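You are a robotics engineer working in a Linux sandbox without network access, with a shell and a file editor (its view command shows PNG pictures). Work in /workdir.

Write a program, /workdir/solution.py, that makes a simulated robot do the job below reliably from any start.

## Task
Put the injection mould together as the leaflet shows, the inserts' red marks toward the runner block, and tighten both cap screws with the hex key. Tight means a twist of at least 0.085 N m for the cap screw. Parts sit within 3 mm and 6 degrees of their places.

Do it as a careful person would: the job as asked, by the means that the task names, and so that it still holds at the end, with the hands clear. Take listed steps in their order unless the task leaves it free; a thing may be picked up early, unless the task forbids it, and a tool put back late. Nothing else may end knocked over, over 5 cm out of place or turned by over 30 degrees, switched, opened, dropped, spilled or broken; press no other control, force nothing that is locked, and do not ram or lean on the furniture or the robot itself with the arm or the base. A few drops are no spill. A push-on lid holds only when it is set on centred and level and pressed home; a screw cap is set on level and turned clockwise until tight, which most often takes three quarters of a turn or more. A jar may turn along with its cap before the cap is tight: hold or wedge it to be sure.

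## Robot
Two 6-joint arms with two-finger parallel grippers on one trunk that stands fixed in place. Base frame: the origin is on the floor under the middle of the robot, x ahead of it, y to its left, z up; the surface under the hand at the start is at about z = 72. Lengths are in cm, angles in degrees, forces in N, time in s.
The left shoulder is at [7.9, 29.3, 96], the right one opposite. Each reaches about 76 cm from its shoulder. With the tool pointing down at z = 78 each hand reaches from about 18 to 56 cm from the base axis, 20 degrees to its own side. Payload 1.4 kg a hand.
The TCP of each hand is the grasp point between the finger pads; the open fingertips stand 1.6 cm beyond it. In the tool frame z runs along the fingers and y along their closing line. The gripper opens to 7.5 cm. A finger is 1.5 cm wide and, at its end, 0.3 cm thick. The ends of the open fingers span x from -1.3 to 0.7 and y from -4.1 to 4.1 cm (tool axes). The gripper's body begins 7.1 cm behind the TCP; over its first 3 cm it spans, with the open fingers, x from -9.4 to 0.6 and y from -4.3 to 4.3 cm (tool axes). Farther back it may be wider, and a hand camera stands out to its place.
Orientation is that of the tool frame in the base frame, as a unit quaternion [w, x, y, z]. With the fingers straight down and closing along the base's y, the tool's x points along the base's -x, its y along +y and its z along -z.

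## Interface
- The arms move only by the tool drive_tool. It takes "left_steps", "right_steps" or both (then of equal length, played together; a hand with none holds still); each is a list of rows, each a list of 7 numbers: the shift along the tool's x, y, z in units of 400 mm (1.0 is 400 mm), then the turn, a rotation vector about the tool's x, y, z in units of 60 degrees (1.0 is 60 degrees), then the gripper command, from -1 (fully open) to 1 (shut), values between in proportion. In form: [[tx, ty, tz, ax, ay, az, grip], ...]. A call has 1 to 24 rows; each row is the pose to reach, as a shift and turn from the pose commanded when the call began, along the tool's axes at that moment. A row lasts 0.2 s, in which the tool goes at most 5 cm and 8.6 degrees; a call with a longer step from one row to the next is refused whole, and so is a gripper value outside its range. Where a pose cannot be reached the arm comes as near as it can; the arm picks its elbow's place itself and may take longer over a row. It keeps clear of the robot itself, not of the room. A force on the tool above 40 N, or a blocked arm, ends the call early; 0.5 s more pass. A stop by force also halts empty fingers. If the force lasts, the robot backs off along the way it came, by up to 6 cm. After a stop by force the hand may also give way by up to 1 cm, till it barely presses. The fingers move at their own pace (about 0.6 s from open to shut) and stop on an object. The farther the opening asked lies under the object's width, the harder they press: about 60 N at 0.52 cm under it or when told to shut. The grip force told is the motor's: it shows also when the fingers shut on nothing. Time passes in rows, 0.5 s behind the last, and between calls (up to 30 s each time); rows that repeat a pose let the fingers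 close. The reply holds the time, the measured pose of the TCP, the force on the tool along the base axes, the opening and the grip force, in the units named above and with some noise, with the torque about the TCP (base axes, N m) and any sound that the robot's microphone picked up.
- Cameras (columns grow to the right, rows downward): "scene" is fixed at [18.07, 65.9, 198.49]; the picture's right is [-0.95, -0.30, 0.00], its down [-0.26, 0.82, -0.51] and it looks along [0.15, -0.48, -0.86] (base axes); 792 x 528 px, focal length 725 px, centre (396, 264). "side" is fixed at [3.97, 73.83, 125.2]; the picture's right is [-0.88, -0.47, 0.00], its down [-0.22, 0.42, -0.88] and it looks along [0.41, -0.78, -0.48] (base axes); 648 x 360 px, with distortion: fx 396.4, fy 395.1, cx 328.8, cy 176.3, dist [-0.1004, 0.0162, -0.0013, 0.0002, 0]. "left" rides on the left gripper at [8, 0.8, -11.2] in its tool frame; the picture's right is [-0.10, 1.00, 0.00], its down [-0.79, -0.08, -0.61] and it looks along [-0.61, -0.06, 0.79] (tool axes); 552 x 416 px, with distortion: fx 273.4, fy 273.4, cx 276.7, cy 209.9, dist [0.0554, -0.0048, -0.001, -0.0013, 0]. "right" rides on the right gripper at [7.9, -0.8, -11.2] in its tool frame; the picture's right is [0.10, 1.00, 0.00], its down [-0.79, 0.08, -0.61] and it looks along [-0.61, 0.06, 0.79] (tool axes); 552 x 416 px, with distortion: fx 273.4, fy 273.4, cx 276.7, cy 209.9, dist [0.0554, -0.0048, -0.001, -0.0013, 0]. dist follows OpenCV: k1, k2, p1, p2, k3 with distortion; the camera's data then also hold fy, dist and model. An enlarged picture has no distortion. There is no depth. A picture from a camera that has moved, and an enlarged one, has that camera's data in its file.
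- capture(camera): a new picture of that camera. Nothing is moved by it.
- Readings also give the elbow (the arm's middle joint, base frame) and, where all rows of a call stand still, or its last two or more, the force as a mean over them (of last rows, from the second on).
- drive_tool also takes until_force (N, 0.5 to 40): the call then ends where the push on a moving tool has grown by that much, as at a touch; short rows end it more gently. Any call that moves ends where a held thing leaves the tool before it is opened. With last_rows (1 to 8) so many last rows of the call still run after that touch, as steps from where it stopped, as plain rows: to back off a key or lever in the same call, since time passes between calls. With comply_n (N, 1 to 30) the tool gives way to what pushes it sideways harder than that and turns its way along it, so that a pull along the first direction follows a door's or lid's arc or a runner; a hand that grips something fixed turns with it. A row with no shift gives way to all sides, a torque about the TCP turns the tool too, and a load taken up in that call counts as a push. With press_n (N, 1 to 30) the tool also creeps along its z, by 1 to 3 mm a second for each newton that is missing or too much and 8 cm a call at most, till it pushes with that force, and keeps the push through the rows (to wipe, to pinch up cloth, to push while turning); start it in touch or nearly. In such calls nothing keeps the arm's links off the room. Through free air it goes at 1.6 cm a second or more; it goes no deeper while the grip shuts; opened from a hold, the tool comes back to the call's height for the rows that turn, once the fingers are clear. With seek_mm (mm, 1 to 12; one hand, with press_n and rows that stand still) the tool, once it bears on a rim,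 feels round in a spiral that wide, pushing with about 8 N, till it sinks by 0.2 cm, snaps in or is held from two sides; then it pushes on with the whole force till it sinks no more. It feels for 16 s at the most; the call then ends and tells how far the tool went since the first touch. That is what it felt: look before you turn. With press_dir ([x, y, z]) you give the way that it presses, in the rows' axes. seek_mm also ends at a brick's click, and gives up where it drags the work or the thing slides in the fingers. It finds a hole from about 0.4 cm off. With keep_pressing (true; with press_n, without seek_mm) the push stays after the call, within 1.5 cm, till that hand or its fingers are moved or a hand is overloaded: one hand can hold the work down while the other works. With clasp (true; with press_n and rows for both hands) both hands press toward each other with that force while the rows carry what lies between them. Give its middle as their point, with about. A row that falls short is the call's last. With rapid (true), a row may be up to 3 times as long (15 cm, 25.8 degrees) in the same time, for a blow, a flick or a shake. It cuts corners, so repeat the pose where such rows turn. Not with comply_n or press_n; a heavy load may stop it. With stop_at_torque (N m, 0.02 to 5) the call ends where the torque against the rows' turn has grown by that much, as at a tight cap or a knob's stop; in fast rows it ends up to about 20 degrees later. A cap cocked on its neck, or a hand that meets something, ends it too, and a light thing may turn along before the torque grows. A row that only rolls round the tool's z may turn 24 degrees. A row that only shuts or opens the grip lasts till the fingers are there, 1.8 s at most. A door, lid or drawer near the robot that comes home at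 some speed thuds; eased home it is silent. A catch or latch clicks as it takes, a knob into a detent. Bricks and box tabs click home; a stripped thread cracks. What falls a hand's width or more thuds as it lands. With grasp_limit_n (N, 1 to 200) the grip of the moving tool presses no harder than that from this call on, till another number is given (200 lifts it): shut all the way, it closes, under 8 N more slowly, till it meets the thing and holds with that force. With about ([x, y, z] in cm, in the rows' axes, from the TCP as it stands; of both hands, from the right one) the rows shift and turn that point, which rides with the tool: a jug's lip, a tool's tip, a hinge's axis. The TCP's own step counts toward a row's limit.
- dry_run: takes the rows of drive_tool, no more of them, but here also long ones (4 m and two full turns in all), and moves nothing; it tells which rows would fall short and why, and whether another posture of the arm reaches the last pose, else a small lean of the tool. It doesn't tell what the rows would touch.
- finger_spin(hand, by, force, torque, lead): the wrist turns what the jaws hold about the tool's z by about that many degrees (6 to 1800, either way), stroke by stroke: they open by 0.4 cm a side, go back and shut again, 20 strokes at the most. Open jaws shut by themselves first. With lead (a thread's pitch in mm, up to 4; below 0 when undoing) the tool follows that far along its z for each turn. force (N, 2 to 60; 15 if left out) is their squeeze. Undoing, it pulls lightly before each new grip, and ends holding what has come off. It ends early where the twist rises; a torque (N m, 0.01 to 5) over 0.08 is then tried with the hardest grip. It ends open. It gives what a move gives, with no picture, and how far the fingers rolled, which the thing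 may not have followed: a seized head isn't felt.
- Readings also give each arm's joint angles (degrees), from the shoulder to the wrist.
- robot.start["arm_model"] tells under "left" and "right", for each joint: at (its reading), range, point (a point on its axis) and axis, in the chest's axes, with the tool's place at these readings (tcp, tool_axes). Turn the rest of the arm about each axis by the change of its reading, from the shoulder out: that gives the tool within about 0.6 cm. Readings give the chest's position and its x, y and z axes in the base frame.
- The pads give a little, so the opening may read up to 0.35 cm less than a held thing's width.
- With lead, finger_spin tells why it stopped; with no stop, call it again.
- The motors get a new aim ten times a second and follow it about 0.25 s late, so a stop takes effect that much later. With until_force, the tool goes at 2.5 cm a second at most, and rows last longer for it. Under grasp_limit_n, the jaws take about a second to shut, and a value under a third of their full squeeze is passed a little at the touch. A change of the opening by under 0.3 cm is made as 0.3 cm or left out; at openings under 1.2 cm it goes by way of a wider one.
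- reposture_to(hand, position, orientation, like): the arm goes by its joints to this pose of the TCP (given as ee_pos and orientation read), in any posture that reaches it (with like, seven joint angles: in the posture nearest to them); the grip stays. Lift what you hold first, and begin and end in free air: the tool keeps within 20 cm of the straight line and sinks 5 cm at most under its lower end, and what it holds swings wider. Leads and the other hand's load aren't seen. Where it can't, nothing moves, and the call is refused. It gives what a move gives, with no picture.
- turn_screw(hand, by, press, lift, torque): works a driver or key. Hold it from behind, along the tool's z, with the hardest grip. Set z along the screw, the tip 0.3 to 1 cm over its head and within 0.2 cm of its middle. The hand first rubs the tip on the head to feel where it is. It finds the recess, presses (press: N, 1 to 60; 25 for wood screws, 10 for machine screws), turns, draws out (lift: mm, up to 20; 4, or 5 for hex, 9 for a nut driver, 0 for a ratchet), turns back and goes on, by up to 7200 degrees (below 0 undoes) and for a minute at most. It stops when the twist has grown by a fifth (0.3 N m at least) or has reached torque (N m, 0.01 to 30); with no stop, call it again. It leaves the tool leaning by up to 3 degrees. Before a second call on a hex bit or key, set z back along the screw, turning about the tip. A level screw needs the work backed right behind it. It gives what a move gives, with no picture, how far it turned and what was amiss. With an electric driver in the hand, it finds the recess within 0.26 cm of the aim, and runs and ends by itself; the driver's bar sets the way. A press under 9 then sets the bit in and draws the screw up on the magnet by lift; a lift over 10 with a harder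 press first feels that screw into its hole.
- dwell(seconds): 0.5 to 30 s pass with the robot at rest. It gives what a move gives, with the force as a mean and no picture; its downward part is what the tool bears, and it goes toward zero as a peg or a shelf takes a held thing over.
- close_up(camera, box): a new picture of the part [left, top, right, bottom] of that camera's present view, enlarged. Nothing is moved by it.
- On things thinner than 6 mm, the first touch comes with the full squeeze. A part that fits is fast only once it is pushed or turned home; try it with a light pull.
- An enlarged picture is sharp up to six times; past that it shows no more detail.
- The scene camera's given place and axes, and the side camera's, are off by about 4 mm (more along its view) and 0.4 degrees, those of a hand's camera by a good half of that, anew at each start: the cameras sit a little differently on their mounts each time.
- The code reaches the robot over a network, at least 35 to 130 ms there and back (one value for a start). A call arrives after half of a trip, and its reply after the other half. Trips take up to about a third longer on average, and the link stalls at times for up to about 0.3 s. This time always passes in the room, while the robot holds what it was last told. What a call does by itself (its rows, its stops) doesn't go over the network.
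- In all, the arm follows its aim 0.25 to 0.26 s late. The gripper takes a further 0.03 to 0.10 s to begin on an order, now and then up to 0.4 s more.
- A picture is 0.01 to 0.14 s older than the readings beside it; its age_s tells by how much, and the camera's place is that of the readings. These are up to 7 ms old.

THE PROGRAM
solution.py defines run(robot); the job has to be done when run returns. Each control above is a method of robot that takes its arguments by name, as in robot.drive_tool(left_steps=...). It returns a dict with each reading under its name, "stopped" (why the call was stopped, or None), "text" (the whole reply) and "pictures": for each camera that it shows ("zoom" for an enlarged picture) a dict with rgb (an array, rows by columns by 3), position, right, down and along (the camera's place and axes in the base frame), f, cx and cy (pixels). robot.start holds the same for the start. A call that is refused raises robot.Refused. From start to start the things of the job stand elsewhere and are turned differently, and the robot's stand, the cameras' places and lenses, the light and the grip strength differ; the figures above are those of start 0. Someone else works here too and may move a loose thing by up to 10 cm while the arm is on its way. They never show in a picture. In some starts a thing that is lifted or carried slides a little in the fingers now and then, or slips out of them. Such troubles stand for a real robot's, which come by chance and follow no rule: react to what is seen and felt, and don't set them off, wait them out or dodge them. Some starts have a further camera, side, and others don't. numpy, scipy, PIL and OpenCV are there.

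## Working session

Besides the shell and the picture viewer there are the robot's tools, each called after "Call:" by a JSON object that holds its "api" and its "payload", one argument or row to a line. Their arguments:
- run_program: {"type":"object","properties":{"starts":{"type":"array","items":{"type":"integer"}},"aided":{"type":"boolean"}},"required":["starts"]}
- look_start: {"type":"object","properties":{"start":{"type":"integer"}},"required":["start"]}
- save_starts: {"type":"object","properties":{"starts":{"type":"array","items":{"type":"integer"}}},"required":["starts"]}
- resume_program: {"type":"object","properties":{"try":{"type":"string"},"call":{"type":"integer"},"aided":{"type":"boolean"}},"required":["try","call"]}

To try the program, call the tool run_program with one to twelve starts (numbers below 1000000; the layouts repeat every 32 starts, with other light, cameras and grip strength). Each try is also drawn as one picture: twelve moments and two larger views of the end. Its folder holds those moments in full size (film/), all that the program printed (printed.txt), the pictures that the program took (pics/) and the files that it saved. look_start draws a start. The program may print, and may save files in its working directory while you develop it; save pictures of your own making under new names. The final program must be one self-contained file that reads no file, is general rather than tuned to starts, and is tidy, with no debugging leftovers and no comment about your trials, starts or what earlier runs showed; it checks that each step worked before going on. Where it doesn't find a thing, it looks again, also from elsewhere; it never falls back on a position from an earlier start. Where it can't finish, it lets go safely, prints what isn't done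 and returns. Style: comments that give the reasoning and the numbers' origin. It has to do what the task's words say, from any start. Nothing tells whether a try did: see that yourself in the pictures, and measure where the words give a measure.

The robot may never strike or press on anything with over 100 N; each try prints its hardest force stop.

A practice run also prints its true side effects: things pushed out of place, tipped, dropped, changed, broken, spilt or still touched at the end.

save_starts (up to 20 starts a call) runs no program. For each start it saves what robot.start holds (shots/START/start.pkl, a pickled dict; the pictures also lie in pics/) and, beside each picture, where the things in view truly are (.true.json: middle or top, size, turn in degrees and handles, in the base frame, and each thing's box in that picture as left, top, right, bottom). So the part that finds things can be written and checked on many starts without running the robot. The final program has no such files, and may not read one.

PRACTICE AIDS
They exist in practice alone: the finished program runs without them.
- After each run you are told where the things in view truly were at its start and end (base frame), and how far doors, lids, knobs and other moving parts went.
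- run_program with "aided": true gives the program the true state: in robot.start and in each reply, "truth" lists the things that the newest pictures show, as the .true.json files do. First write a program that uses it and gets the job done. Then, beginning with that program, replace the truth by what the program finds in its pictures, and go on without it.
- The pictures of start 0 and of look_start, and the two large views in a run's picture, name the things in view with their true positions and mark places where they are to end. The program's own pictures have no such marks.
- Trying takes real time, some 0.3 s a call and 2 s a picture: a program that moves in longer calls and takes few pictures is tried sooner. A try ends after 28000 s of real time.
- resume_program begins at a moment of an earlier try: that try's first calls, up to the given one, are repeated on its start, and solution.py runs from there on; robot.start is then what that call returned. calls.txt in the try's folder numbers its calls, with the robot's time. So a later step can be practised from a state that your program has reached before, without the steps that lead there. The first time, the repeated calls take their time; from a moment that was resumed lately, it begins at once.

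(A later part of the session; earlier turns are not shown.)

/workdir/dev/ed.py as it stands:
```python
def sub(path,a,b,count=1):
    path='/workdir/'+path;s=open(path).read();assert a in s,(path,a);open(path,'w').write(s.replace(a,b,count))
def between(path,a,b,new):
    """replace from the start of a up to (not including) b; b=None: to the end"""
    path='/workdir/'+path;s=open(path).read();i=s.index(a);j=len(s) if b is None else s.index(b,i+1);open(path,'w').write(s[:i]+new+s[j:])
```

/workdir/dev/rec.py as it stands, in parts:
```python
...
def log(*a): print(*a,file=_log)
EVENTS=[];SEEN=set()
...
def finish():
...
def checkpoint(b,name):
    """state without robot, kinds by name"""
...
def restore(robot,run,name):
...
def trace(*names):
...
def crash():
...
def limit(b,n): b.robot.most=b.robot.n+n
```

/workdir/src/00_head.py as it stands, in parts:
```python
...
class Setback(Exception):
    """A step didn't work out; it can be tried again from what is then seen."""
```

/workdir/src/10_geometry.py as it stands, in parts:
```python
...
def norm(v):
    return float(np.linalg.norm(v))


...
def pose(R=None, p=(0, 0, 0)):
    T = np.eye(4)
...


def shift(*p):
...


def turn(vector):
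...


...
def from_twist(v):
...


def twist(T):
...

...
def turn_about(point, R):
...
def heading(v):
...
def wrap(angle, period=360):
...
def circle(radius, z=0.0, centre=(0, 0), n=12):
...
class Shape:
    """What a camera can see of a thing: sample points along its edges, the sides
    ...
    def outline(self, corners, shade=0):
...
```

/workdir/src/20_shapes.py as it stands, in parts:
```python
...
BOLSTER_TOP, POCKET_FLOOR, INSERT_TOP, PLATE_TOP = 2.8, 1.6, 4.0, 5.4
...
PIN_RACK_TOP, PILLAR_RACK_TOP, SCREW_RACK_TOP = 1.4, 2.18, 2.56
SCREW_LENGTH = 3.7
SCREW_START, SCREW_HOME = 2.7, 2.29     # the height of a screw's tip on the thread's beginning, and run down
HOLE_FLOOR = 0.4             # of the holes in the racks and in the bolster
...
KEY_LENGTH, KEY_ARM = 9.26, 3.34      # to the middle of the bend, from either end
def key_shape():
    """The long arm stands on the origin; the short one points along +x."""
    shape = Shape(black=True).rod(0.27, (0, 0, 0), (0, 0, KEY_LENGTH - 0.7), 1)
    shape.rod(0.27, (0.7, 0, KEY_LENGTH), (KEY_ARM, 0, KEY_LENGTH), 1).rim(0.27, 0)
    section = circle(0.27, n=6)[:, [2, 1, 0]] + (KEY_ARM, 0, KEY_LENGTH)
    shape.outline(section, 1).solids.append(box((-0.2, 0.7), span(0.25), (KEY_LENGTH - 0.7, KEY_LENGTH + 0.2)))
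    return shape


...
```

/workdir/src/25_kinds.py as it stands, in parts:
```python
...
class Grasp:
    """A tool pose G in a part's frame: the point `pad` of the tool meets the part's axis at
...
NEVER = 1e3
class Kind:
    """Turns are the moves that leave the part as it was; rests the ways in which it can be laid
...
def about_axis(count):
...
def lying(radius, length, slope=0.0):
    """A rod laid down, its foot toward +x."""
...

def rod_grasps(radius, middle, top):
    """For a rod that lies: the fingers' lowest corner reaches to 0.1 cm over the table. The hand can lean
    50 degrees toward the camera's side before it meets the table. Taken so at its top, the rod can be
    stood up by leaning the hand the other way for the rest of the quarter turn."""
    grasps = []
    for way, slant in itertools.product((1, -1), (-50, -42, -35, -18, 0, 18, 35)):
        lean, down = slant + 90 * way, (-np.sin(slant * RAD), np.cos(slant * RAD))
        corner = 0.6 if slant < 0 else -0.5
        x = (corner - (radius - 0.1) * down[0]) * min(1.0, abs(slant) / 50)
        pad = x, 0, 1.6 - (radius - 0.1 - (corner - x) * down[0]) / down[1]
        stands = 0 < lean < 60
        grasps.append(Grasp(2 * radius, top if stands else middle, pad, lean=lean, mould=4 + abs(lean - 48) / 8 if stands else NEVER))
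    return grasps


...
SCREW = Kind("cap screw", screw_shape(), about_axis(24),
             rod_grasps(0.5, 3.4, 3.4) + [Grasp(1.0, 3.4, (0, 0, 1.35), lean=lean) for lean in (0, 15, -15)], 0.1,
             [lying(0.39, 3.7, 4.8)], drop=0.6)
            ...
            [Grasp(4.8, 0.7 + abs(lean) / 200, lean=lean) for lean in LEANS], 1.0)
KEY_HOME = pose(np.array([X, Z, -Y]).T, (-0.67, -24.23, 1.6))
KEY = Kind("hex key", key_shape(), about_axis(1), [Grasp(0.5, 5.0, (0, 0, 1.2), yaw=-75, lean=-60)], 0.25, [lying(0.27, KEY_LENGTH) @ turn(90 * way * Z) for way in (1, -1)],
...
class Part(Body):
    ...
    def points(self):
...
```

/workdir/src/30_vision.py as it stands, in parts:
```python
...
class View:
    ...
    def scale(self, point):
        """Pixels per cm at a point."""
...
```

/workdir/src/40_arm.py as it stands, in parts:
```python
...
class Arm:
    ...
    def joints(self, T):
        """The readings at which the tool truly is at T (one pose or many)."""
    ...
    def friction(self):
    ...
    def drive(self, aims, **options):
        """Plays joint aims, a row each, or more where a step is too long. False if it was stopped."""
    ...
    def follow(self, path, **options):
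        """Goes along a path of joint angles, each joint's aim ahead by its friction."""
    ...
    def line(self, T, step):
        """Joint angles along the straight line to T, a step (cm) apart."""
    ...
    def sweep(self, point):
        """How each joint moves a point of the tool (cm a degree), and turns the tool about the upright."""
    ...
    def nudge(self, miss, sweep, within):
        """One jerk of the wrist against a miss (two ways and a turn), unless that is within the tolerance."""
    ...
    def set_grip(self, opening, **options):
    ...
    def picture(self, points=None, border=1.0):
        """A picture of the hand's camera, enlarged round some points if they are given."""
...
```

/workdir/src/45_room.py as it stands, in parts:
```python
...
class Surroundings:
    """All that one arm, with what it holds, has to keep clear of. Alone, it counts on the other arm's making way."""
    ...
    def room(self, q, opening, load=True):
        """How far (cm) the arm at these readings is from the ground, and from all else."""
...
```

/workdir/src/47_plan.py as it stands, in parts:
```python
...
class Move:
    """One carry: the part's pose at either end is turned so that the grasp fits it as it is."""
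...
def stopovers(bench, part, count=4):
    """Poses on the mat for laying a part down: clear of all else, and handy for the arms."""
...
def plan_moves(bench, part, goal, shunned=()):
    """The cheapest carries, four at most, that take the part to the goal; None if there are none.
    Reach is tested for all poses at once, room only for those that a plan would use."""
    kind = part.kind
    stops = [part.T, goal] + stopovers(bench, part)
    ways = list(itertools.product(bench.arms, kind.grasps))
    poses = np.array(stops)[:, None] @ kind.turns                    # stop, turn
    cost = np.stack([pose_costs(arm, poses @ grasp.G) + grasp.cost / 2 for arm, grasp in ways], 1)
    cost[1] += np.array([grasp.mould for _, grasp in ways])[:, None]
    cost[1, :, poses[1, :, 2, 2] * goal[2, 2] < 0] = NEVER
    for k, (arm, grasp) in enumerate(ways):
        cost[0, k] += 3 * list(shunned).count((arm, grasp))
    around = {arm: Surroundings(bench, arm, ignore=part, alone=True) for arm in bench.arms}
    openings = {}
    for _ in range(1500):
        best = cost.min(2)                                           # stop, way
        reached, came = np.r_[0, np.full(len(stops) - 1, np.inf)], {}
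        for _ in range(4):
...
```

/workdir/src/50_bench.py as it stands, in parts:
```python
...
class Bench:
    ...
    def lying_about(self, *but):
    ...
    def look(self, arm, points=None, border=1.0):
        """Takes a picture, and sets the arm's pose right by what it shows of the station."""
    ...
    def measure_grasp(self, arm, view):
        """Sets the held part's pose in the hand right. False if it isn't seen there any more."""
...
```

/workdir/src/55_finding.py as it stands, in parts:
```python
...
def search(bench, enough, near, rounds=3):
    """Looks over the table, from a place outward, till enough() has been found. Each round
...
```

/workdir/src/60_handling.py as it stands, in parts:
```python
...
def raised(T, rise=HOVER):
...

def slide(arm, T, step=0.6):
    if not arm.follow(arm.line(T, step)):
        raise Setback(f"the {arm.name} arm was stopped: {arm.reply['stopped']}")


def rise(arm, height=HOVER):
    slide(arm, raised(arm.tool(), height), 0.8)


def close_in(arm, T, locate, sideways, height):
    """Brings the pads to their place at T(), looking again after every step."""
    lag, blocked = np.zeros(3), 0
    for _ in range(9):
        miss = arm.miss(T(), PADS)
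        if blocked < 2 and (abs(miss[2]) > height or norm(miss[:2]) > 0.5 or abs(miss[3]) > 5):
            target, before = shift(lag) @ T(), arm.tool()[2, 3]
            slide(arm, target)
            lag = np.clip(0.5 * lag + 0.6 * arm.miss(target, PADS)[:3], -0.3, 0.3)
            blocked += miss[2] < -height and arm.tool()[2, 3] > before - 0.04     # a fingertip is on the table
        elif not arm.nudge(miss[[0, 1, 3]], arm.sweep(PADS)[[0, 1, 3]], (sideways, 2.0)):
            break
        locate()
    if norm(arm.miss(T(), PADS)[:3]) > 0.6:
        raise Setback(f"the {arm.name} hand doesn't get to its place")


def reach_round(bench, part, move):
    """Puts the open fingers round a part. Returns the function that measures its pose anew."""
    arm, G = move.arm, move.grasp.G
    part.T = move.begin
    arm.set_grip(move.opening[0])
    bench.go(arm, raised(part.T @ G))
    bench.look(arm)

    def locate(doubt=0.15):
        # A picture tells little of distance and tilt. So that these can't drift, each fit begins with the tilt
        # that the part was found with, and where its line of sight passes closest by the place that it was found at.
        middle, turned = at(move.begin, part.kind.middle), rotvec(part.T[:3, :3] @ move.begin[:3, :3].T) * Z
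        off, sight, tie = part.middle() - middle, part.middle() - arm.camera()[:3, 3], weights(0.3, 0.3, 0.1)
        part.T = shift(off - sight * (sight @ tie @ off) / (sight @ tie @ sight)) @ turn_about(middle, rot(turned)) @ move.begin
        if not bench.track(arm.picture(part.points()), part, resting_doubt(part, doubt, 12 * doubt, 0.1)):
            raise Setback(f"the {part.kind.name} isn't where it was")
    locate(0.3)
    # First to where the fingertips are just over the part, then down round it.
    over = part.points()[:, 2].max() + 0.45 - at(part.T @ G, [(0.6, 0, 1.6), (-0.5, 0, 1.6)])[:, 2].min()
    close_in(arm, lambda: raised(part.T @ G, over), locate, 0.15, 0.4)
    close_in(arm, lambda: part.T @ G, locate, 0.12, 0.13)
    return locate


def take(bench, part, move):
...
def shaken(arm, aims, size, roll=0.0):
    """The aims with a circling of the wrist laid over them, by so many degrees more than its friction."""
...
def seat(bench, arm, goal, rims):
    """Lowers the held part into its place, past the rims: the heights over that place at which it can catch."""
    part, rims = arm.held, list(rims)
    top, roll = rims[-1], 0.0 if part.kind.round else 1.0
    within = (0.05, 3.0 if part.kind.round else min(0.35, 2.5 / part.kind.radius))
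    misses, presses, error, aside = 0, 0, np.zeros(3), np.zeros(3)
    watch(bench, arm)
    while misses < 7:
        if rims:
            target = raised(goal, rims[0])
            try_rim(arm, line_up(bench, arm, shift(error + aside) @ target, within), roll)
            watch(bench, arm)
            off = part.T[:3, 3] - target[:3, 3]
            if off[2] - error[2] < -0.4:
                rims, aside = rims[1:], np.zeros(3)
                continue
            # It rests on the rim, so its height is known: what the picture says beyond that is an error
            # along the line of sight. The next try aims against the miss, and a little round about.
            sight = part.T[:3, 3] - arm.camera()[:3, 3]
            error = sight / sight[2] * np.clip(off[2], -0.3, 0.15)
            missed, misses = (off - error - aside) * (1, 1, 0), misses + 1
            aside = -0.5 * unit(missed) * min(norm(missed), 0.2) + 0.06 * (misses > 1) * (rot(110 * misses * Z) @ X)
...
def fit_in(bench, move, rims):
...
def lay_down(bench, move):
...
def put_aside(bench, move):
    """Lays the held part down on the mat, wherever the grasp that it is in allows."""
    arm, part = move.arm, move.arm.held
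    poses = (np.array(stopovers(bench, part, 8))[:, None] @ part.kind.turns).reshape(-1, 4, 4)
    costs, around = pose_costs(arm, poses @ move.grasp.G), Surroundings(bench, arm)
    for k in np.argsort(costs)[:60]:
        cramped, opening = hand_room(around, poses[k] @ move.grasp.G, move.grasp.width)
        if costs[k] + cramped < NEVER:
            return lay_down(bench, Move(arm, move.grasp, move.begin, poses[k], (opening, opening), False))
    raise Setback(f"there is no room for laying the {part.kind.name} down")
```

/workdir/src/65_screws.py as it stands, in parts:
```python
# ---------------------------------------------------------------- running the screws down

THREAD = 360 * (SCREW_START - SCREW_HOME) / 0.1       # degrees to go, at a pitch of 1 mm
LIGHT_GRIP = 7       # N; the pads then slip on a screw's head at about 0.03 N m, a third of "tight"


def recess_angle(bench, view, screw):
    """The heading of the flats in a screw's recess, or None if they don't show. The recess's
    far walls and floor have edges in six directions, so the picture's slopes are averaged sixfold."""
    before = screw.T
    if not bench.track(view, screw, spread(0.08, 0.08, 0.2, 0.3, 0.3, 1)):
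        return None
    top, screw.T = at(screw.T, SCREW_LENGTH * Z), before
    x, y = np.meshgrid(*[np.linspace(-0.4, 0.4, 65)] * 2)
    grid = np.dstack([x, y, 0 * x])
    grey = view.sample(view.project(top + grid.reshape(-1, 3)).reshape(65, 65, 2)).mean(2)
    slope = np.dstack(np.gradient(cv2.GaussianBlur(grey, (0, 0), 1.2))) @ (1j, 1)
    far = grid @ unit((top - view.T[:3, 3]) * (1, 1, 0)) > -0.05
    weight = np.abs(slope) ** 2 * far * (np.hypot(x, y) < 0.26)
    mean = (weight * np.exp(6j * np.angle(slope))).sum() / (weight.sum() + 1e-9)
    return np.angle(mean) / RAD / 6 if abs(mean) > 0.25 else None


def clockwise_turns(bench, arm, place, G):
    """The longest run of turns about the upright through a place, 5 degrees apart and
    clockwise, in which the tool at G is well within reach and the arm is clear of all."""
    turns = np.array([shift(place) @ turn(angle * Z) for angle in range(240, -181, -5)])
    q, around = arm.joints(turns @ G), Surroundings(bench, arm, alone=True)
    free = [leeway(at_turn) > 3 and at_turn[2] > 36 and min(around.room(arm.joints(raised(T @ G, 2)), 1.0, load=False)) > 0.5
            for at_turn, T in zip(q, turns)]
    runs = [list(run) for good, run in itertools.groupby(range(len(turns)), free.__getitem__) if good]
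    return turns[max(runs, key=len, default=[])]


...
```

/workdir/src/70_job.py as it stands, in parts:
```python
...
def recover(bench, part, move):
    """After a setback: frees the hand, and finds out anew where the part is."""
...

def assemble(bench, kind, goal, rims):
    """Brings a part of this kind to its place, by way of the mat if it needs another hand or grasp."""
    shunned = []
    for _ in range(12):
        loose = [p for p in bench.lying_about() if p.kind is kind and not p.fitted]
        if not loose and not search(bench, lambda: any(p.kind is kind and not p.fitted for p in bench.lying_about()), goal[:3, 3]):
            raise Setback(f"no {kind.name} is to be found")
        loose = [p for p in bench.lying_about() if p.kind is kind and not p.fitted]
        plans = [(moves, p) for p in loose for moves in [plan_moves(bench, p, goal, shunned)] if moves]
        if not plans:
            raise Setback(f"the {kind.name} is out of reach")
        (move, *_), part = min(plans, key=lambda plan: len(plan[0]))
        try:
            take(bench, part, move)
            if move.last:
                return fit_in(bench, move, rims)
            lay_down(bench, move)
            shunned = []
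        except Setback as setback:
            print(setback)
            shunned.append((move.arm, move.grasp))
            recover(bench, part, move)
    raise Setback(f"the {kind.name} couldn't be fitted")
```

View /tmp/a.png

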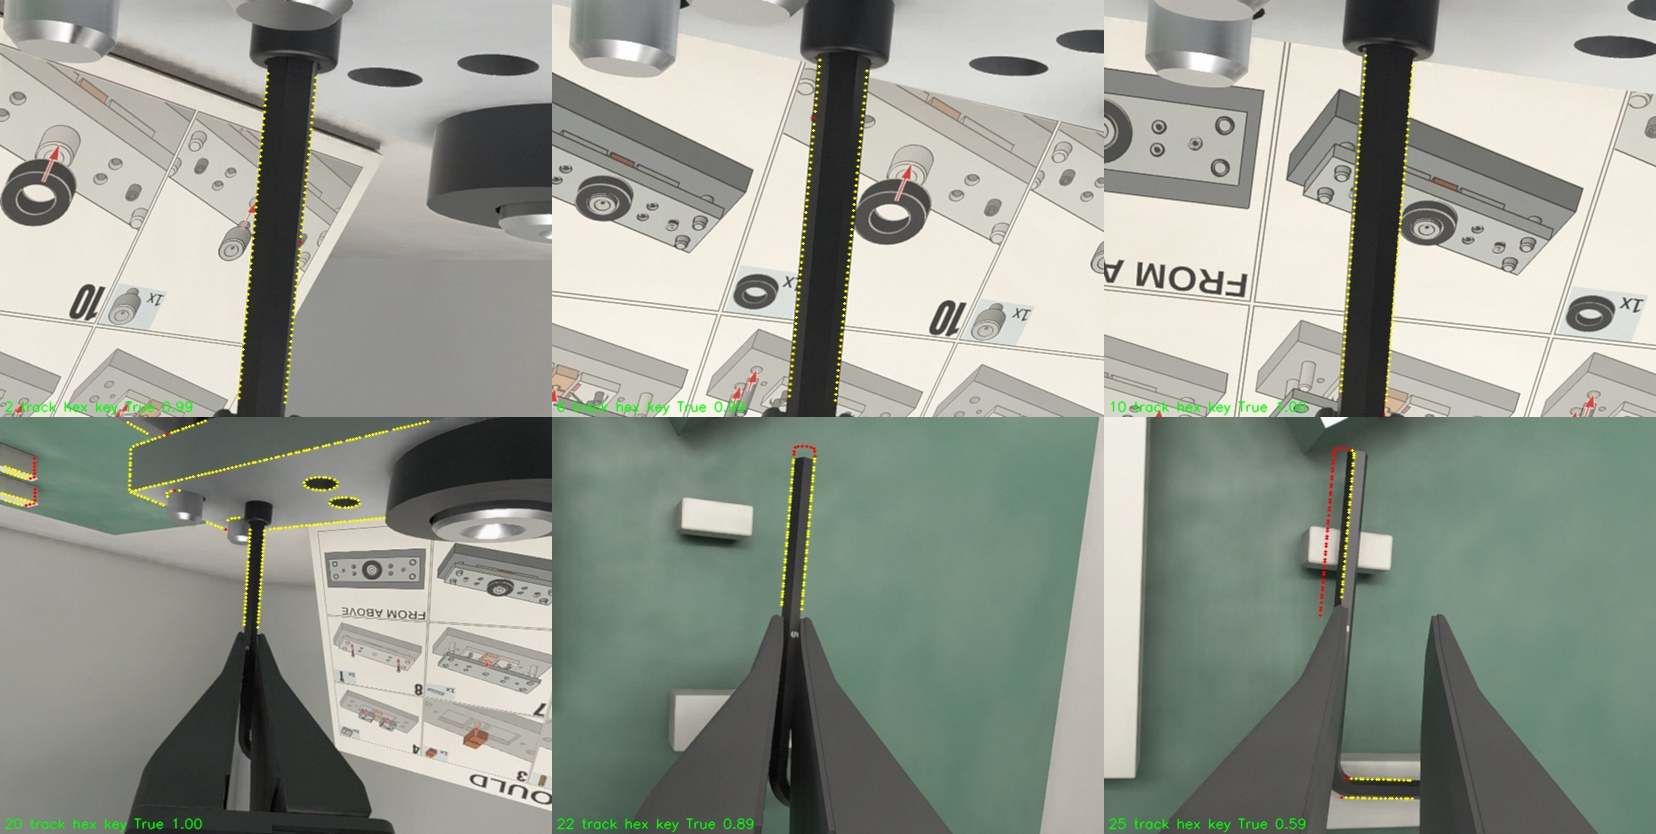

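```bash
cd /workdir; grep -E "recess|turned|STROKE|grip" runs/031_start0/log.txt | head -40 | cut -c1-170; cp -r src /tmp/src_backup_0200; ./p - <<'E'
from ed import *
# key shape: its upper flat may be lighter than the mat
sub('src/20_shapes.py','''    shape = Shape(black=True).rod(0.27, (0, 0, 0), (0, 0, KEY_LENGTH - 0.7), 1)
    shape.rod(0.27, (0.7, 0, KEY_LENGTH), (KEY_ARM, 0, KEY_LENGTH), 1).rim(0.27, 0)''','''    shape = Shape(black=True).rod(0.27, (0, 0, 0), (0, 0, KEY_LENGTH - 0.7))
    shape.rod(0.27, (0.7, 0, KEY_LENGTH), (KEY_ARM, 0, KEY_LENGTH)).rim(0.27, 0, shade=0)''')
sub('src/20_shapes.py','shape.outline(section, 1)','shape.outline(section)')
sub('src/20_shapes.py','SCREW_LENGTH = 3.7\n','SCREW_LENGTH, RECESS_DEPTH = 3.7, 0.4\n')
sub('src/25_kinds.py','def rod_grasps(radius, middle, top):','def rod_grasps(radius, middle, top, yaw=0):')
sub('src/25_kinds.py','pad, lean=lean, mould=4 + abs(lean - 48) / 8 if stands else NEVER))','pad, yaw, lean, mould=4 + abs(lean - 48) / 8 if stands else NEVER))')
between('src/25_kinds.py','KEY_HOME = ','PARTS = ','''KEY_HOME = pose(np.array([X, Z, -Y]).T, (-0.67, -24.23, 1.57))
KEY = Kind("hex key", key_shape(), about_axis(1), rod_grasps(0.27, 5.8, 5.8, 90), 0.25,
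           [lying(0.27, KEY_LENGTH) @ turn(90 * way * Z) for way in (1, -1)], homes=[KEY_HOME])
# For work the key is taken on its rests with the hand leaning 32 degrees, and stood up by leaning it 58 degrees
# the other way. Rolled 15 degrees toward the robot, the hand reaches far rests, and its body still clears the mat.
WORKING_GRASP = Grasp(0.55, 4.7, (0, 0, 1.2), yaw=-75, lean=-58)
''')
sub('src/47_plan.py','''    cost[1] += np.array([grasp.mould for _, grasp in ways])[:, None]
''','''    if kind is not KEY:
        cost[1] += np.array([grasp.mould for _, grasp in ways])[:, None]
''')
between('src/60_handling.py','def slide(','def rise(','''def slide(arm, T, step=0.6):
    path = arm.line(T, step)
    if not arm.follow(path):
        raise Setback(f"the {arm.name} arm was stopped: {arm.reply['stopped']}")
    # Friction and sag leave the hand within 0.7 cm. To go on from farther off could drag the mould along.
    if norm(arm.tool()[:3, 3] - arm.tool(path[-1])[:3, 3]) > 1.3:
        raise Setback(f"the {arm.name} hand is caught on something")


''')
between('src/60_handling.py','def close_in(','def reach_round(','''def close_in(arm, T, locate, sideways, height):
    """Brings the pads to their place at T(), looking again after every step."""
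    lag, blocked, stuck, floor = np.zeros(3), 0, 0, arm.floor.copy()
    for _ in range(9):
        miss, before = arm.miss(T(), PADS), arm.q
        if blocked < 2 and (abs(miss[2]) > height or norm(miss[:2]) > 0.5 or abs(miss[3]) > 5):
            target = shift(lag) @ T()
            slide(arm, target)
            lag = np.clip(0.5 * lag + 0.6 * arm.miss(target, PADS)[:3], -0.3, 0.3)
            blocked += miss[2] < -height and arm.tool()[2, 3] > arm.tool(before)[2, 3] - 0.04     # a fingertip is on the table
        elif stuck < 3 and arm.nudge(miss[[0, 1, 3]], arm.sweep(PADS)[[0, 1, 3]], (sideways, 2.0)):
            stuck = stuck + 1 if np.abs(arm.q - before)[3:].max() < 0.04 else 0
        else:
            break
        locate()
    if stuck > 1:        # what held the wrist was not its own friction
        arm.floor = floor
    if norm(arm.miss(T(), PADS)[:3]) > 0.6:
        raise Setback(f"the {arm.name} hand doesn't get to its place")


''')
sub('src/60_handling.py','''    within = (0.05, 3.0 if part.kind.round else min(0.35, 2.5 / part.kind.radius))''','''    within = (0.05, 3.0 if part.kind.round or part.kind is KEY else min(0.35, 2.5 / part.kind.radius))''')
sub('src/60_handling.py','if off[2] - error[2] < -0.4:','if off[2] - error[2] < -min(0.4, 0.6 * rims[0]):')
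sub('src/60_handling.py','''    poses = (np.array(stopovers(bench, part, 8))[:, None] @ part.kind.turns).reshape(-1, 4, 4)
''','''    if move.grasp is WORKING_GRASP:
        return lay_down(bench, move)
    poses = (np.array(stopovers(bench, part, 8))[:, None] @ part.kind.turns).reshape(-1, 4, 4)
''')
sub('src/65_screws.py','running the screws down','running the screws down and tightening them')
between('src/65_screws.py','LIGHT_GRIP','def recess_angle','''LIGHT_GRIP = 9       # N; the pads then slip on a screw's head at about 0.035 N m, well under "tight"
KEY_PLAY = 5         # degrees either way, of the key in a recess


''')
between('src/65_screws.py','def clockwise_turns',None,'''def clockwise_turns(bench, arm, T, G, every=1):
    """The longest run of turns of the pose T about its z, 5 degrees apart and clockwise, in which
    the tool at G is within reach and the arm is clear of all. It begins at one of every so many."""
    turns = np.array([T @ turn(angle * Z) for angle in range(240, -181, -5)])
    around, spare = Surroundings(bench, arm, alone=True), np.array([4, 4, 1.5, 4, 4, 4])
    free = [(np.abs(q - (LOWEST + HIGHEST) / 2) < (HIGHEST - LOWEST) / 2 - spare).all() and q[2] > 36
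            and min(around.room(arm.joints(raised(tool, 2)), 1.0, load=False)) > 0.5
            for tool, q in zip(turns @ G, arm.joints(turns @ G))] + [False]
    return max((turns[k:free.index(False, k)] for k in range(0, len(turns), every)), key=len)


def odd_steps(most):
    """How many 5-degree steps make the longest odd multiple of 30 degrees that is no more than so many."""
    return int(most - 6) // 12 * 12 + 6


def finger_stroke(bench, arm, screw):
    """The tool's poses for one stroke, the fingertips just over the plate. A far screw needs a leaning hand.
    A stroke is an odd multiple of 30 degrees, so that the hexagon shows whether the screw has followed."""
    best = []
    for lean in (0, 15, 25, 35):
        G = Grasp(1.0, 0.18 + 0.3 * np.sin(lean * RAD), (0.3 if lean else 0.05, 0, 1.6), lean=-lean).G
        turns = clockwise_turns(bench, arm, shift(*screw.T[:2, 3], PLATE_TOP), G)
        count = odd_steps(len(turns) - 1) + 1
        if count > len(best):
            best = turns[(len(turns) - count) // 2:][:count] @ G
    if len(best) == 0:
        raise Setback("a cap screw is out of reach")
    return best


def look_into(bench, arm, screw, tool):
    """Brings the hand over a screw, and tells the heading of its flats."""
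    bench.go(arm, raised(tool, 2.5))
    bench.look(arm)
    return recess_angle(bench, arm.picture(screw.points()), screw)


def twirl(bench, arm, screw, stroke, force):
    """One stroke of the fingers on a screw's head. False if they didn't get hold of it."""
    def locate():
        bench.look(arm, at(screw.T, circle(0.5, SCREW_LENGTH)), 3.0)
    close_in(arm, lambda: raised(stroke[0], 1.3), locate, 0.25, 0.5)
    close_in(arm, lambda: stroke[0], locate, 0.3, 0.13)
    arm.set_grip(0, grasp_limit_n=force)
    arm.drive([arm.q] * 2)
    held = abs(arm.opening - 0.95) < 0.2
    if held:
        arm.follow(arm.joints(stroke[1:]))
    arm.set_grip(2.0, grasp_limit_n=200)
    rise(arm, 2.5)
    return held


def run_down(bench):
    """Turns both screws in with the fingertips, and leaves the last 35 to 95 degrees to the key. They stand beyond
    the inserts that carry the plate, so one that got far ahead would lever it up: the one behind is turned next."""
    arm, screws = bench.arms[1], [p for p in bench.parts if p.kind is SCREW]
    strokes = {screw: finger_stroke(bench, arm, screw) for screw in screws}
    turned, hitches, last = dict.fromkeys(screws, 0), dict.fromkeys(screws, 0), dict.fromkeys(screws, (None, 0))
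    arm.set_grip(2.0)
    while screws:
        screw = min(screws, key=turned.get)
        flats, (before, asked) = look_into(bench, arm, screw, strokes[screw][0]), last[screw]
        lost = 0 if None in (flats, before) else wrap(flats - before + asked, 60)
        stuck = abs(lost) > 20
        turned[screw] -= asked if stuck else lost
        hitches[screw] += stuck
        screw.T = shift(*screw.T[:2, 3], SCREW_START - turned[screw] / 3600)
        steps = odd_steps(min(len(strokes[screw]) - 1, (THREAD - 35 - turned[screw]) / 5))
        if steps < 0 or (stuck and turned[screw] > THREAD - 300):
            screws.remove(screw)
        elif hitches[screw] > 5:
            raise Setback("a cap screw doesn't run down")
        elif twirl(bench, arm, screw, strokes[screw][:steps + 1], LIGHT_GRIP + 3 * hitches[screw]):
            last[screw] = flats, 5 * steps
            turned[screw] += 5 * steps
        else:
            last[screw] = None, 0
            hitches[screw] += 1


def key_thickness(bench, arm):
    """How much thicker than its shape the held key looks. The camera looks between the jaws,
    so this grows by 0.04 cm as the hexagon rolls onto its corners there."""
    view = arm.picture(at(arm.tool() @ arm.grasp, [0 * Z, 3.5 * Z]), 0.3)
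    if not bench.measure_grasp(arm, view):
        raise Setback("the hex key isn't held as it should be")
    return 2 * view.outlines[0].swell / view.scale(arm.held.T[:3, 3])


def draw_key_out(arm, head):
    """A key that is wound up binds in the recess. It is turned back by its play, no more, and shaken out."""
    for back in (KEY_PLAY, 1.5, 1.0):
        slide(arm, turn_about(head, rot(back * Z)) @ arm.tool())
        path = arm.line(raised(arm.tool(), 1.3), 0.12)
        aims = path + np.sign(path[-1] - arm.q) * arm.friction() * (0, 1, 1, 0, 0, 0)
        arm.drive([*shaken(arm, aims, np.full(len(aims), 0.1)), aims[-1]])
        if (arm.tool() @ arm.grasp)[2, 3] > head[2] + 0.2:
            return rise(arm, 1.5)
    raise Setback("the hex key is stuck in a screw")


def work_key(bench, arm, screw, flats):
    """Turns a screw in with the held key, stroke by stroke, till the key rolls in the jaws. The arm can't feel
    so small a twist, but the hardest grip gives way at about 0.2 N m, over twice "tight", and that shows.
    Returns the heading that the screw's flats would have if the key had not rolled."""
    head, thin = at(screw.T, SCREW_LENGTH * Z), None
    for _ in range(8):
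        floor = pose(rot(wrap(flats - 30, 60) * Z), head - RECESS_DEPTH * Z)
        turns = clockwise_turns(bench, arm, floor, inv(arm.grasp), 12)
        if len(turns) < 5:
            raise Setback("a cap screw is out of the key's reach")
        bench.go(arm, raised(turns[0], 2) @ inv(arm.grasp))
        bench.look(arm)
        seat(bench, arm, turns[0], [RECESS_DEPTH])
        if norm(arm.held.T[:2, 3] - head[:2]) > 0.45:
            raise Setback("the hex key has missed the screw")
        thin, rolled = key_thickness(bench, arm) if thin is None else thin, 0
        pressed = raised(arm.tool(), -0.6)       # by about 2.5 N
        for step in range(1, len(turns)):
            arm.follow([arm.joints(turn_about(head, rot(-5 * step * Z)) @ pressed)])
            rolled = rolled + 1 if abs(key_thickness(bench, arm) - thin) > 0.022 else 0
            if rolled == 2:
                break
        flats = heading(arm.held.T[:3, 0]) + 30 + KEY_PLAY
        draw_key_out(arm, head)
        if rolled:
            return flats
    raise Setback("a cap screw doesn't get tight")
''')
between('src/70_job.py','def assemble',None,'''def bring(bench, kind, goal, finish):
    """Carries a part of this kind to the goal, by way of the mat if it needs
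    another hand or grasp. finish(move) sets it down there."""
    def loose():
        return [p for p in bench.lying_about() if p.kind is kind and not p.fitted]
    shunned = []
    for _ in range(12):
        if not loose() and not search(bench, loose, goal[:3, 3]):
            raise Setback(f"no {kind.name} is to be found")
        plans = [(moves, p) for p in loose() for moves in [plan_moves(bench, p, goal, shunned)] if moves]
        if not plans:
            raise Setback(f"the {kind.name} is out of reach")
        (move, *_), part = min(plans, key=lambda plan: len(plan[0]))
        try:
            take(bench, part, move)
            if move.last:
                return finish(move)
            lay_down(bench, move)
            shunned = []
        except Setback as setback:
            print(setback)
            shunned.append((move.arm, move.grasp))
            recover(bench, part, move)
    raise Setback(f"the {kind.name} couldn't be brought to its place")


def assemble(bench, kind, goal, rims):
    bring(bench, kind, goal, lambda move: fit_in(bench, move, rims))


def key_on_rests(bench):
    """Sees to it that the key lies on its rests, and returns its pose there."""
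    key = bench.parts[-1]
    if key.T is None:
        search(bench, lambda: key.T is not None, KEY_HOME[:3, 3])
    if key.T is None or (np.abs(twist(inv(KEY_HOME) @ key.T)) > (0.9, 0.5, 1.0, 8, 10, 12)).any():
        bring(bench, KEY, KEY_HOME, lambda move: lay_down(bench, move))
    return KEY_HOME @ from_twist(twist(inv(KEY_HOME) @ key.T) * (1, 0, 1, 0, 1, 0))


def tighten(bench, screw):
    """Tightens a screw with the key. Having rolled in the jaws, the key has to be taken anew from its rests
    for more work. The screw is tight once its flats show that it has stayed behind the turning hand."""
    arm, key, unrolled = bench.arms[1], bench.parts[-1], None
    stroke = finger_stroke(bench, arm, screw)
    for count in range(7):
        move = Move(arm, WORKING_GRASP, key_on_rests(bench), KEY_HOME, (1.9, 1.9), True)
        flats = look_into(bench, arm, screw, stroke[(len(stroke) // 2 + 7 * count) % len(stroke)])
        if flats is None:
            continue
        if unrolled is not None and 7 < (flats - unrolled) % 60 < 45:
            return
        try:
            unrolled = None
            take(bench, key, move)
            unrolled = work_key(bench, arm, screw, flats)
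            lay_down(bench, move)
        except Setback as setback:
            print(setback)
            recover(bench, key, move)
    raise Setback("a cap screw couldn't be tightened")
''')
E
cat > solution.py <<'E'
import sys; sys.path.insert(0,'/workdir/dev')
import rec;from rec import *
rec.trace('take','lay_down','line_up','try_rim','press_down','recover','search','draw_key_out','seat');from rec import *
def tr(r): return [(t['centre'],t['yaw'],t['tilt']) for t in r.get('truth',[]) if t['name'] in('cap screw','hex key')]
kt,li=lib.key_thickness,lib.look_into
def kt2(b,a):
    w=kt(b,a);T=a.held.T;log('STEP',round(heading(T[:3,0]),1),T[:3,3],'open',a.opening,'w %.3f'%w,(a.aim-a.q)[3:],tr(b.robot.last));return w
def li2(b,a,s,t):
    f=li(b,a,s,t);log('FLATS',s.T[:3,3],f,tr(b.robot.last));return f
lib.key_thickness,lib.look_into=kt2,li2
def run(robot):
    b=restore(robot,'031_start0','16');out=''
    rec.limit(b,600)
    try:
        a=b.arms[1];screws=[p for p in b.parts if p.kind is SCREW];a.set_grip(2.0)
        for s in screws:
            st=finger_stroke(b,a,s);li2(b,a,s,st[30]);twirl(b,a,s,st[30:13:-1],200);s.T=raised(s.T,0.02)
        checkpoint(b,'loose')
        for s in screws: tighten(b,s);log('TIGHT');checkpoint(b,'tight')
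    except Setback as e: out+=f' SETBACK {e}'
    except Exception: out+=crash()
    finally: finish();print(out,EVENTS)
E
./p dev/t_plan.py 0
```

```text
  grip before 0.1 2.79
  grip before 0.2 2.81
  grip before 60.2 0.84
  grip before 0.2 2.25
  grip before 0.1 1.93
  grip before 22.2 0.86
  grip before 0.1 1.97
  grip before 30.0 0.84
  grip before 0.0 1.95
  grip before 32.9 0.86
  grip before 0.9 1.97
  grip before 28.0 0.88
  grip before 0.1 1.97
  grip before 8.2 0.92
  grip before 0.5 2.04
  grip before 9.2 0.88
  grip before 0.1 1.97
  grip before 9.3 0.9
  grip before 0.0 1.99
  grip before 7.7 0.94
  grip before 0.0 2.06
  grip before 9.8 0.94
  grip before 0.0 2.04
  grip before 10.9 0.88
  grip before 0.0 1.99
  grip before 9.3 0.88
  grip before 0.1 1.99
  grip before 38.9 0.86
  grip before 0.0 1.95
  grip before 20.0 0.88
  grip before 0.6 1.99
  grip before 22.6 0.88
  grip before 0.3 1.97
  grip before 31.9 0.88
  grip before 0.2 1.97
  grip before 29.3 0.86
  grip before 0.1 1.95
  grip before 0.1 4.37
  grip before 60.3 2.46
  grip before 0.1 4.37
0 brass:r15 runner:l15>r0 cavity:l0>r0 cavity:l15>r0 core:r0 core:l15 core:l30 core:l12 guide:l0>r0 guide:l0 guide:l0>r0 guide:l0 mould:r0 cap:r45 sprue:r0 locating:r0  4.4
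```

Call:
{"api": "resume_program", "payload": {
  "try": "031_start0",
  "call": 1630,
  "aided": true
}}

```text
start 0: the program ran to its end; ended at 2418 s after 269 calls; force stops 0; side effects: none; picture: runs/037_start0/film.png
truly, at the start (base frame, cm): guide pillar middle [49.0, 24.5, 76.0], turned -90.0 degrees; guide pillar middle [49.0, 20.0, 76.0], turned -90.0 degrees; guide pillar middle [49.0, 15.5, 76.0], turned -90.0 degrees; guide pillar middle [49.0, 11.0, 76.0], turned -90.0 degrees; brass sprue pin middle [41.5, 10.6, 74.9], turned -90.0 degrees; runner block middle [53.2, 7.0, 74.0], turned -175.0 degrees; cavity insert middle [34.0, 34.3, 73.2], turned -102.0 degrees; cavity insert middle [54.4, 21.2, 74.0], turned -73.0 degrees; core pin middle [30.2, 8.7, 74.1], turned 115.0 degrees; core pin middle [54.7, 30.9, 73.3], turned -41.0 degrees; core pin middle [31.3, 25.0, 74.1], turned -170.0 degrees; core pin middle [22.0, 5.7, 73.3], turned 125.0 degrees; mould plate middle [52.6, -28.0, 73.5], turned 85.0 degrees; sprue bush middle [32.0, -45.0, 75.4], turned -90.0 degrees; locating ring middle [28.1, -63.5, 72.5], turned 159.0 degrees; cap screw middle [54.1, -47.0, 73.2], turned 37.0 degrees
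truly, at the end (base frame, cm): guide pillar middle [37.9, -5.5, 76.2], turned 145.0 degrees; guide pillar middle [37.8, -23.5, 76.2], turned -83.0 degrees; guide pillar middle [41.1, -5.5, 76.2], turned -40.0 degrees; guide pillar middle [41.0, -23.5, 76.2], turned -125.0 degrees; core pin middle [38.6, -10.1, 76.7], turned 24.0 degrees; core pin middle [40.4, -10.2, 76.7], turned -124.0 degrees; core pin middle [38.6, -18.8, 76.7], turned -162.0 degrees; core pin middle [40.3, -18.8, 76.7], turned 108.0 degrees; mould plate middle [39.5, -14.4, 77.5], turned 89.0 degrees; sprue bush middle [39.5, -14.5, 78.2], turned 20.0 degrees; locating ring middle [39.5, -14.5, 78.7], turned -113.0 degrees; cap screw middle [39.5, -7.5, 76.9], turned -63.0 degrees; cap screw middle [39.4, -21.5, 76.9], turned -22.0 degrees; mould bolster middle [39.5, -14.5, 74.2], turned -90.0 degrees; mould board middle [40.0, -14.5, 73.7], turned -90.0 degrees; leaflet middle [71.0, -11.2, 85.3], turned -92.0 degrees
 []
```

```bash
cd /workdir; grep -vE "^    (follow|jerk|TEXT.*times)|^  (look|track)|^> " runs/037_start0/log.txt | cut -c1-200 | sed 's/, 76.9//g'
```

```text
    TEXT 1631 right joints allow a turn about the tool's z of: [190.0, -50.0]
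    TEXT 1634 taken
FLATS [-0.05 -6.97  2.3 ] -23.421524661964288 [([39.5, -7.5], -87.0, 0), ([39.4, -21.5], -24.0, 0)]
FLATS [-0.03  7.02  2.3 ] -27.568158844037757 [([39.5, -7.5], -87.0, 0), ([39.4, -21.5], -22.0, 0)]
CHECKPOINT loose call 1662
FLATS [-0.05 -6.97  2.32] -20.69364796095827 [([39.5, -7.5], -15.0, 0), ([39.4, -21.5], -22.0, 0), ([40.3, -43.5, 74.4], -90.0, 0)]
< line_up [ 0.5  -7.15  7.08] [ 1.63 -0.52] 129.3 [-0.7, 0.5, -0.4] t 2206.4
< try_rim [-0.09 -6.88  5.48] [2.34 1.1 ] 130.0 [2.6, 1.5, 3.4] t 2213.6
< seat [ 0.07 -6.97  5.64] [2.31 0.77] 130.0 [2.6, 1.5, 3.4] t 2213.6
STEP 130.0 [ 0.06 -6.97  5.64] open 0.44 w 0.001 [ 0.95 -1.44 -0.34] [([39.4, -7.5], -15.0, 0), ([39.4, -21.5], -22.0, 0), ([38.6, -20.5, 83.3], -70.0, 91)]
STEP 126.7 [ 0.19 -6.81  5.66] open 0.46 w 0.008 [-0.7  -2.76 -1.24] [([39.5, -7.5], -15.0, 0), ([39.4, -21.5], -22.0, 0), ([38.6, -20.6, 83.2], -88.0, 92)]
STEP 121.8 [ 0.2  -6.87  5.69] open 0.46 w 0.017 [-0.65 -1.84 -1.67] [([39.5, -7.5], -15.0, 0), ([39.4, -21.5], -22.0, 0), ([38.6, -20.4, 83.2], -96.0, 91)]
STEP 117.1 [ 0.33 -6.79  5.71] open 0.48 w 0.031 [ 1.01 -2.92 -1.23] [([39.5, -7.5], -15.0, 0), ([39.4, -21.5], -22.0, 0), ([38.7, -20.4, 83.2], -75.0, 91)]
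STEP 112.5 [ 0.37 -6.8   5.69] open 0.48 w 0.040 [ 0.85 -2.36 -1.94] [([39.5, -7.5], -15.0, 0), ([39.4, -21.5], -22.0, 0), ([38.7, -20.3, 83.2], -42.0, 90)]
< draw_key_out [ 0.55 -6.82  8.87] [ 2.84 -2.27] 117.9 [0.3, 1.4, -0.4] t 2225.1
FLATS [-0.05 -6.97  2.32] -22.298818628694686 [([39.5, -7.5], -15.0, 0), ([39.4, -21.5], -22.0, 0)]
TIGHT
CHECKPOINT tight call 1758
FLATS [-0.03  7.02  2.32] -15.094414622035627 [([39.5, -7.5], -15.0, 0), ([39.4, -21.5], -22.0, 0), ([40.4, -43.6, 74.4], -89.0, 0)]
< line_up [0.15 7.11 6.48] [ 0.13 -0.  ] 135.1 [0.7, -0.6, -1.7] t 2284.6
< try_rim [-0.16  7.08  5.4 ] [0.17 0.6 ] 135.5 [-0.6, -0.1, 6.0] t 2291.8
< seat [0.03 7.12 5.56] [0.35 0.32] 135.5 [-0.6, -0.1, 6.0] t 2291.8
STEP 135.5 [0.03 7.13 5.56] open 0.44 w -0.018 [ 1.27 -0.84 -0.13] [([39.5, -7.5], -15.0, 0), ([38.5, -6.4, 83.2], -60.0, 90)]
STEP 132.2 [0.09 7.32 5.63] open 0.44 w -0.013 [ 0.26 -2.39 -0.94] [([39.5, -7.5], -18.0, 0), ([38.6, -6.4, 83.2], -97.0, 91)]
STEP 127.0 [0.26 7.46 5.66] open 0.44 w -0.014 [ 1.29 -2.1  -0.66] [([39.5, -7.5], -23.0, 0), ([38.7, -6.3, 83.2], -41.0, 90)]
STEP 122.5 [0.3  7.43 5.66] open 0.44 w -0.017 [ 0.08 -2.14 -1.36] [([39.5, -7.5], -27.0, 0), ([38.9, -6.2, 83.2], 13.0, 89)]
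STEP 117.0 [0.35 7.4  5.69] open 0.44 w -0.017 [ 1.48 -1.46 -1.15] [([39.5, -7.5], -32.0, 0), ([39.0, -6.1, 83.2], 2.0, 90)]
STEP 112.2 [0.38 7.38 5.68] open 0.44 w -0.018 [ 0.62 -1.51 -1.45] [([39.5, -7.5], -37.0, 0), ([39.1, -6.0, 83.2], 21.0, 89)]
STEP 106.9 [0.38 7.31 5.66] open 0.44 w -0.020 [ 0.65 -0.85 -1.56] [([39.5, -7.5], -43.0, 0), ([39.2, -6.0, 83.2], 42.0, 89)]
STEP 102.1 [0.39 7.29 5.66] open 0.44 w -0.009 [ 0.98 -1.01 -1.73] [([39.5, -7.5], -47.0, 0), ([39.4, -6.0, 83.2], 28.0, 89)]
STEP 97.1 [0.39 7.29 5.66] open 0.44 w -0.008 [ 1.12 -0.95 -1.92] [([39.5, -7.5], -52.0, 0), ([39.5, -6.0, 83.2], 31.0, 89)]
STEP 91.7 [0.44 7.18 5.65] open 0.44 w -0.008 [ 1.73 -0.41 -1.9 ] [([39.5, -7.5], -57.0, 0), ([39.6, -6.0, 83.2], 30.0, 90)]
STEP 86.6 [0.49 7.09 5.63] open 0.44 w -0.004 [ 2.08 -0.02 -2.16] [([39.5, -7.5], -61.0, 0), ([39.7, -6.0, 83.2], 56.0, 90)]
STEP 81.9 [0.39 7.14 5.62] open 0.46 w 0.013 [ 1.6  -0.63 -2.17] [([39.5, -7.5], -62.0, 0), ([39.8, -6.0, 83.2], 4.0, 90)]
STEP 76.5 [0.4  7.07 5.61] open 0.48 w 0.026 [ 1.59 -0.15 -2.04] [([39.5, -7.5], -63.0, 0), ([39.8, -6.0, 83.2], -13.0, 90)]
< draw_key_out [0.59 7.25 8.82] [ 2.46 -2.32] 81.5 [0.7, 0.3, -1.1] t 2313.6
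FLATS [-0.03  7.02  2.32] -2.2042992315648884 [([39.5, -7.5], -63.0, 0), ([39.4, -21.5], -22.0, 0)]
< line_up [0.27 7.12 6.67] [ 0.34 -0.39] 148.1 [0.4, 1.0, -0.8] t 2374.8
< try_rim [-0.2   7.01  5.49] [0.18 0.73] 148.4 [-1.2, -1.1, 7.3] t 2381.9
< seat [-0.12  7.08  5.57] [0.18 0.5 ] 148.5 [-1.2, -1.1, 7.3] t 2381.9
STEP 148.5 [-0.14  7.07  5.57] open 0.46 w 0.007 [ 0.26 -0.89 -0.24] [([39.5, -7.5], -63.0, 0), ([38.3, -6.7, 83.2], -19.0, 90)]
STEP 144.6 [-0.12  7.18  5.62] open 0.46 w 0.006 [-0.77 -2.2  -0.55] [([39.5, -7.5], -63.0, 0), ([38.4, -6.7, 83.2], -68.0, 91)]
STEP 140.2 [-0.1   7.23  5.66] open 0.46 w 0.015 [-0.26 -1.97 -1.45] [([39.5, -7.5], -63.0, 0), ([38.3, -6.6, 83.2], -101.0, 91)]
STEP 135.5 [-0.02  7.34  5.66] open 0.48 w 0.031 [ 0.84 -2.83 -1.1 ] [([39.5, -7.5], -63.0, 0), ([38.4, -6.6, 83.2], -32.0, 90)]
STEP 130.4 [0.   7.32 5.67] open 0.48 w 0.040 [ 0.45 -2.03 -1.41] [([39.5, -7.5], -63.0, 0), ([38.4, -6.5, 83.2], 27.0, 90)]
< draw_key_out [0.19 7.37 9.03] [ 1.86 -1.49] 135.5 [-0.3, 0.0, 0.0] t 2393.4
FLATS [-0.03  7.02  2.32] -2.172201936132313 [([39.5, -7.5], -63.0, 0), ([39.4, -21.5], -22.0, 0)]
TIGHT
CHECKPOINT tight call 1899
```

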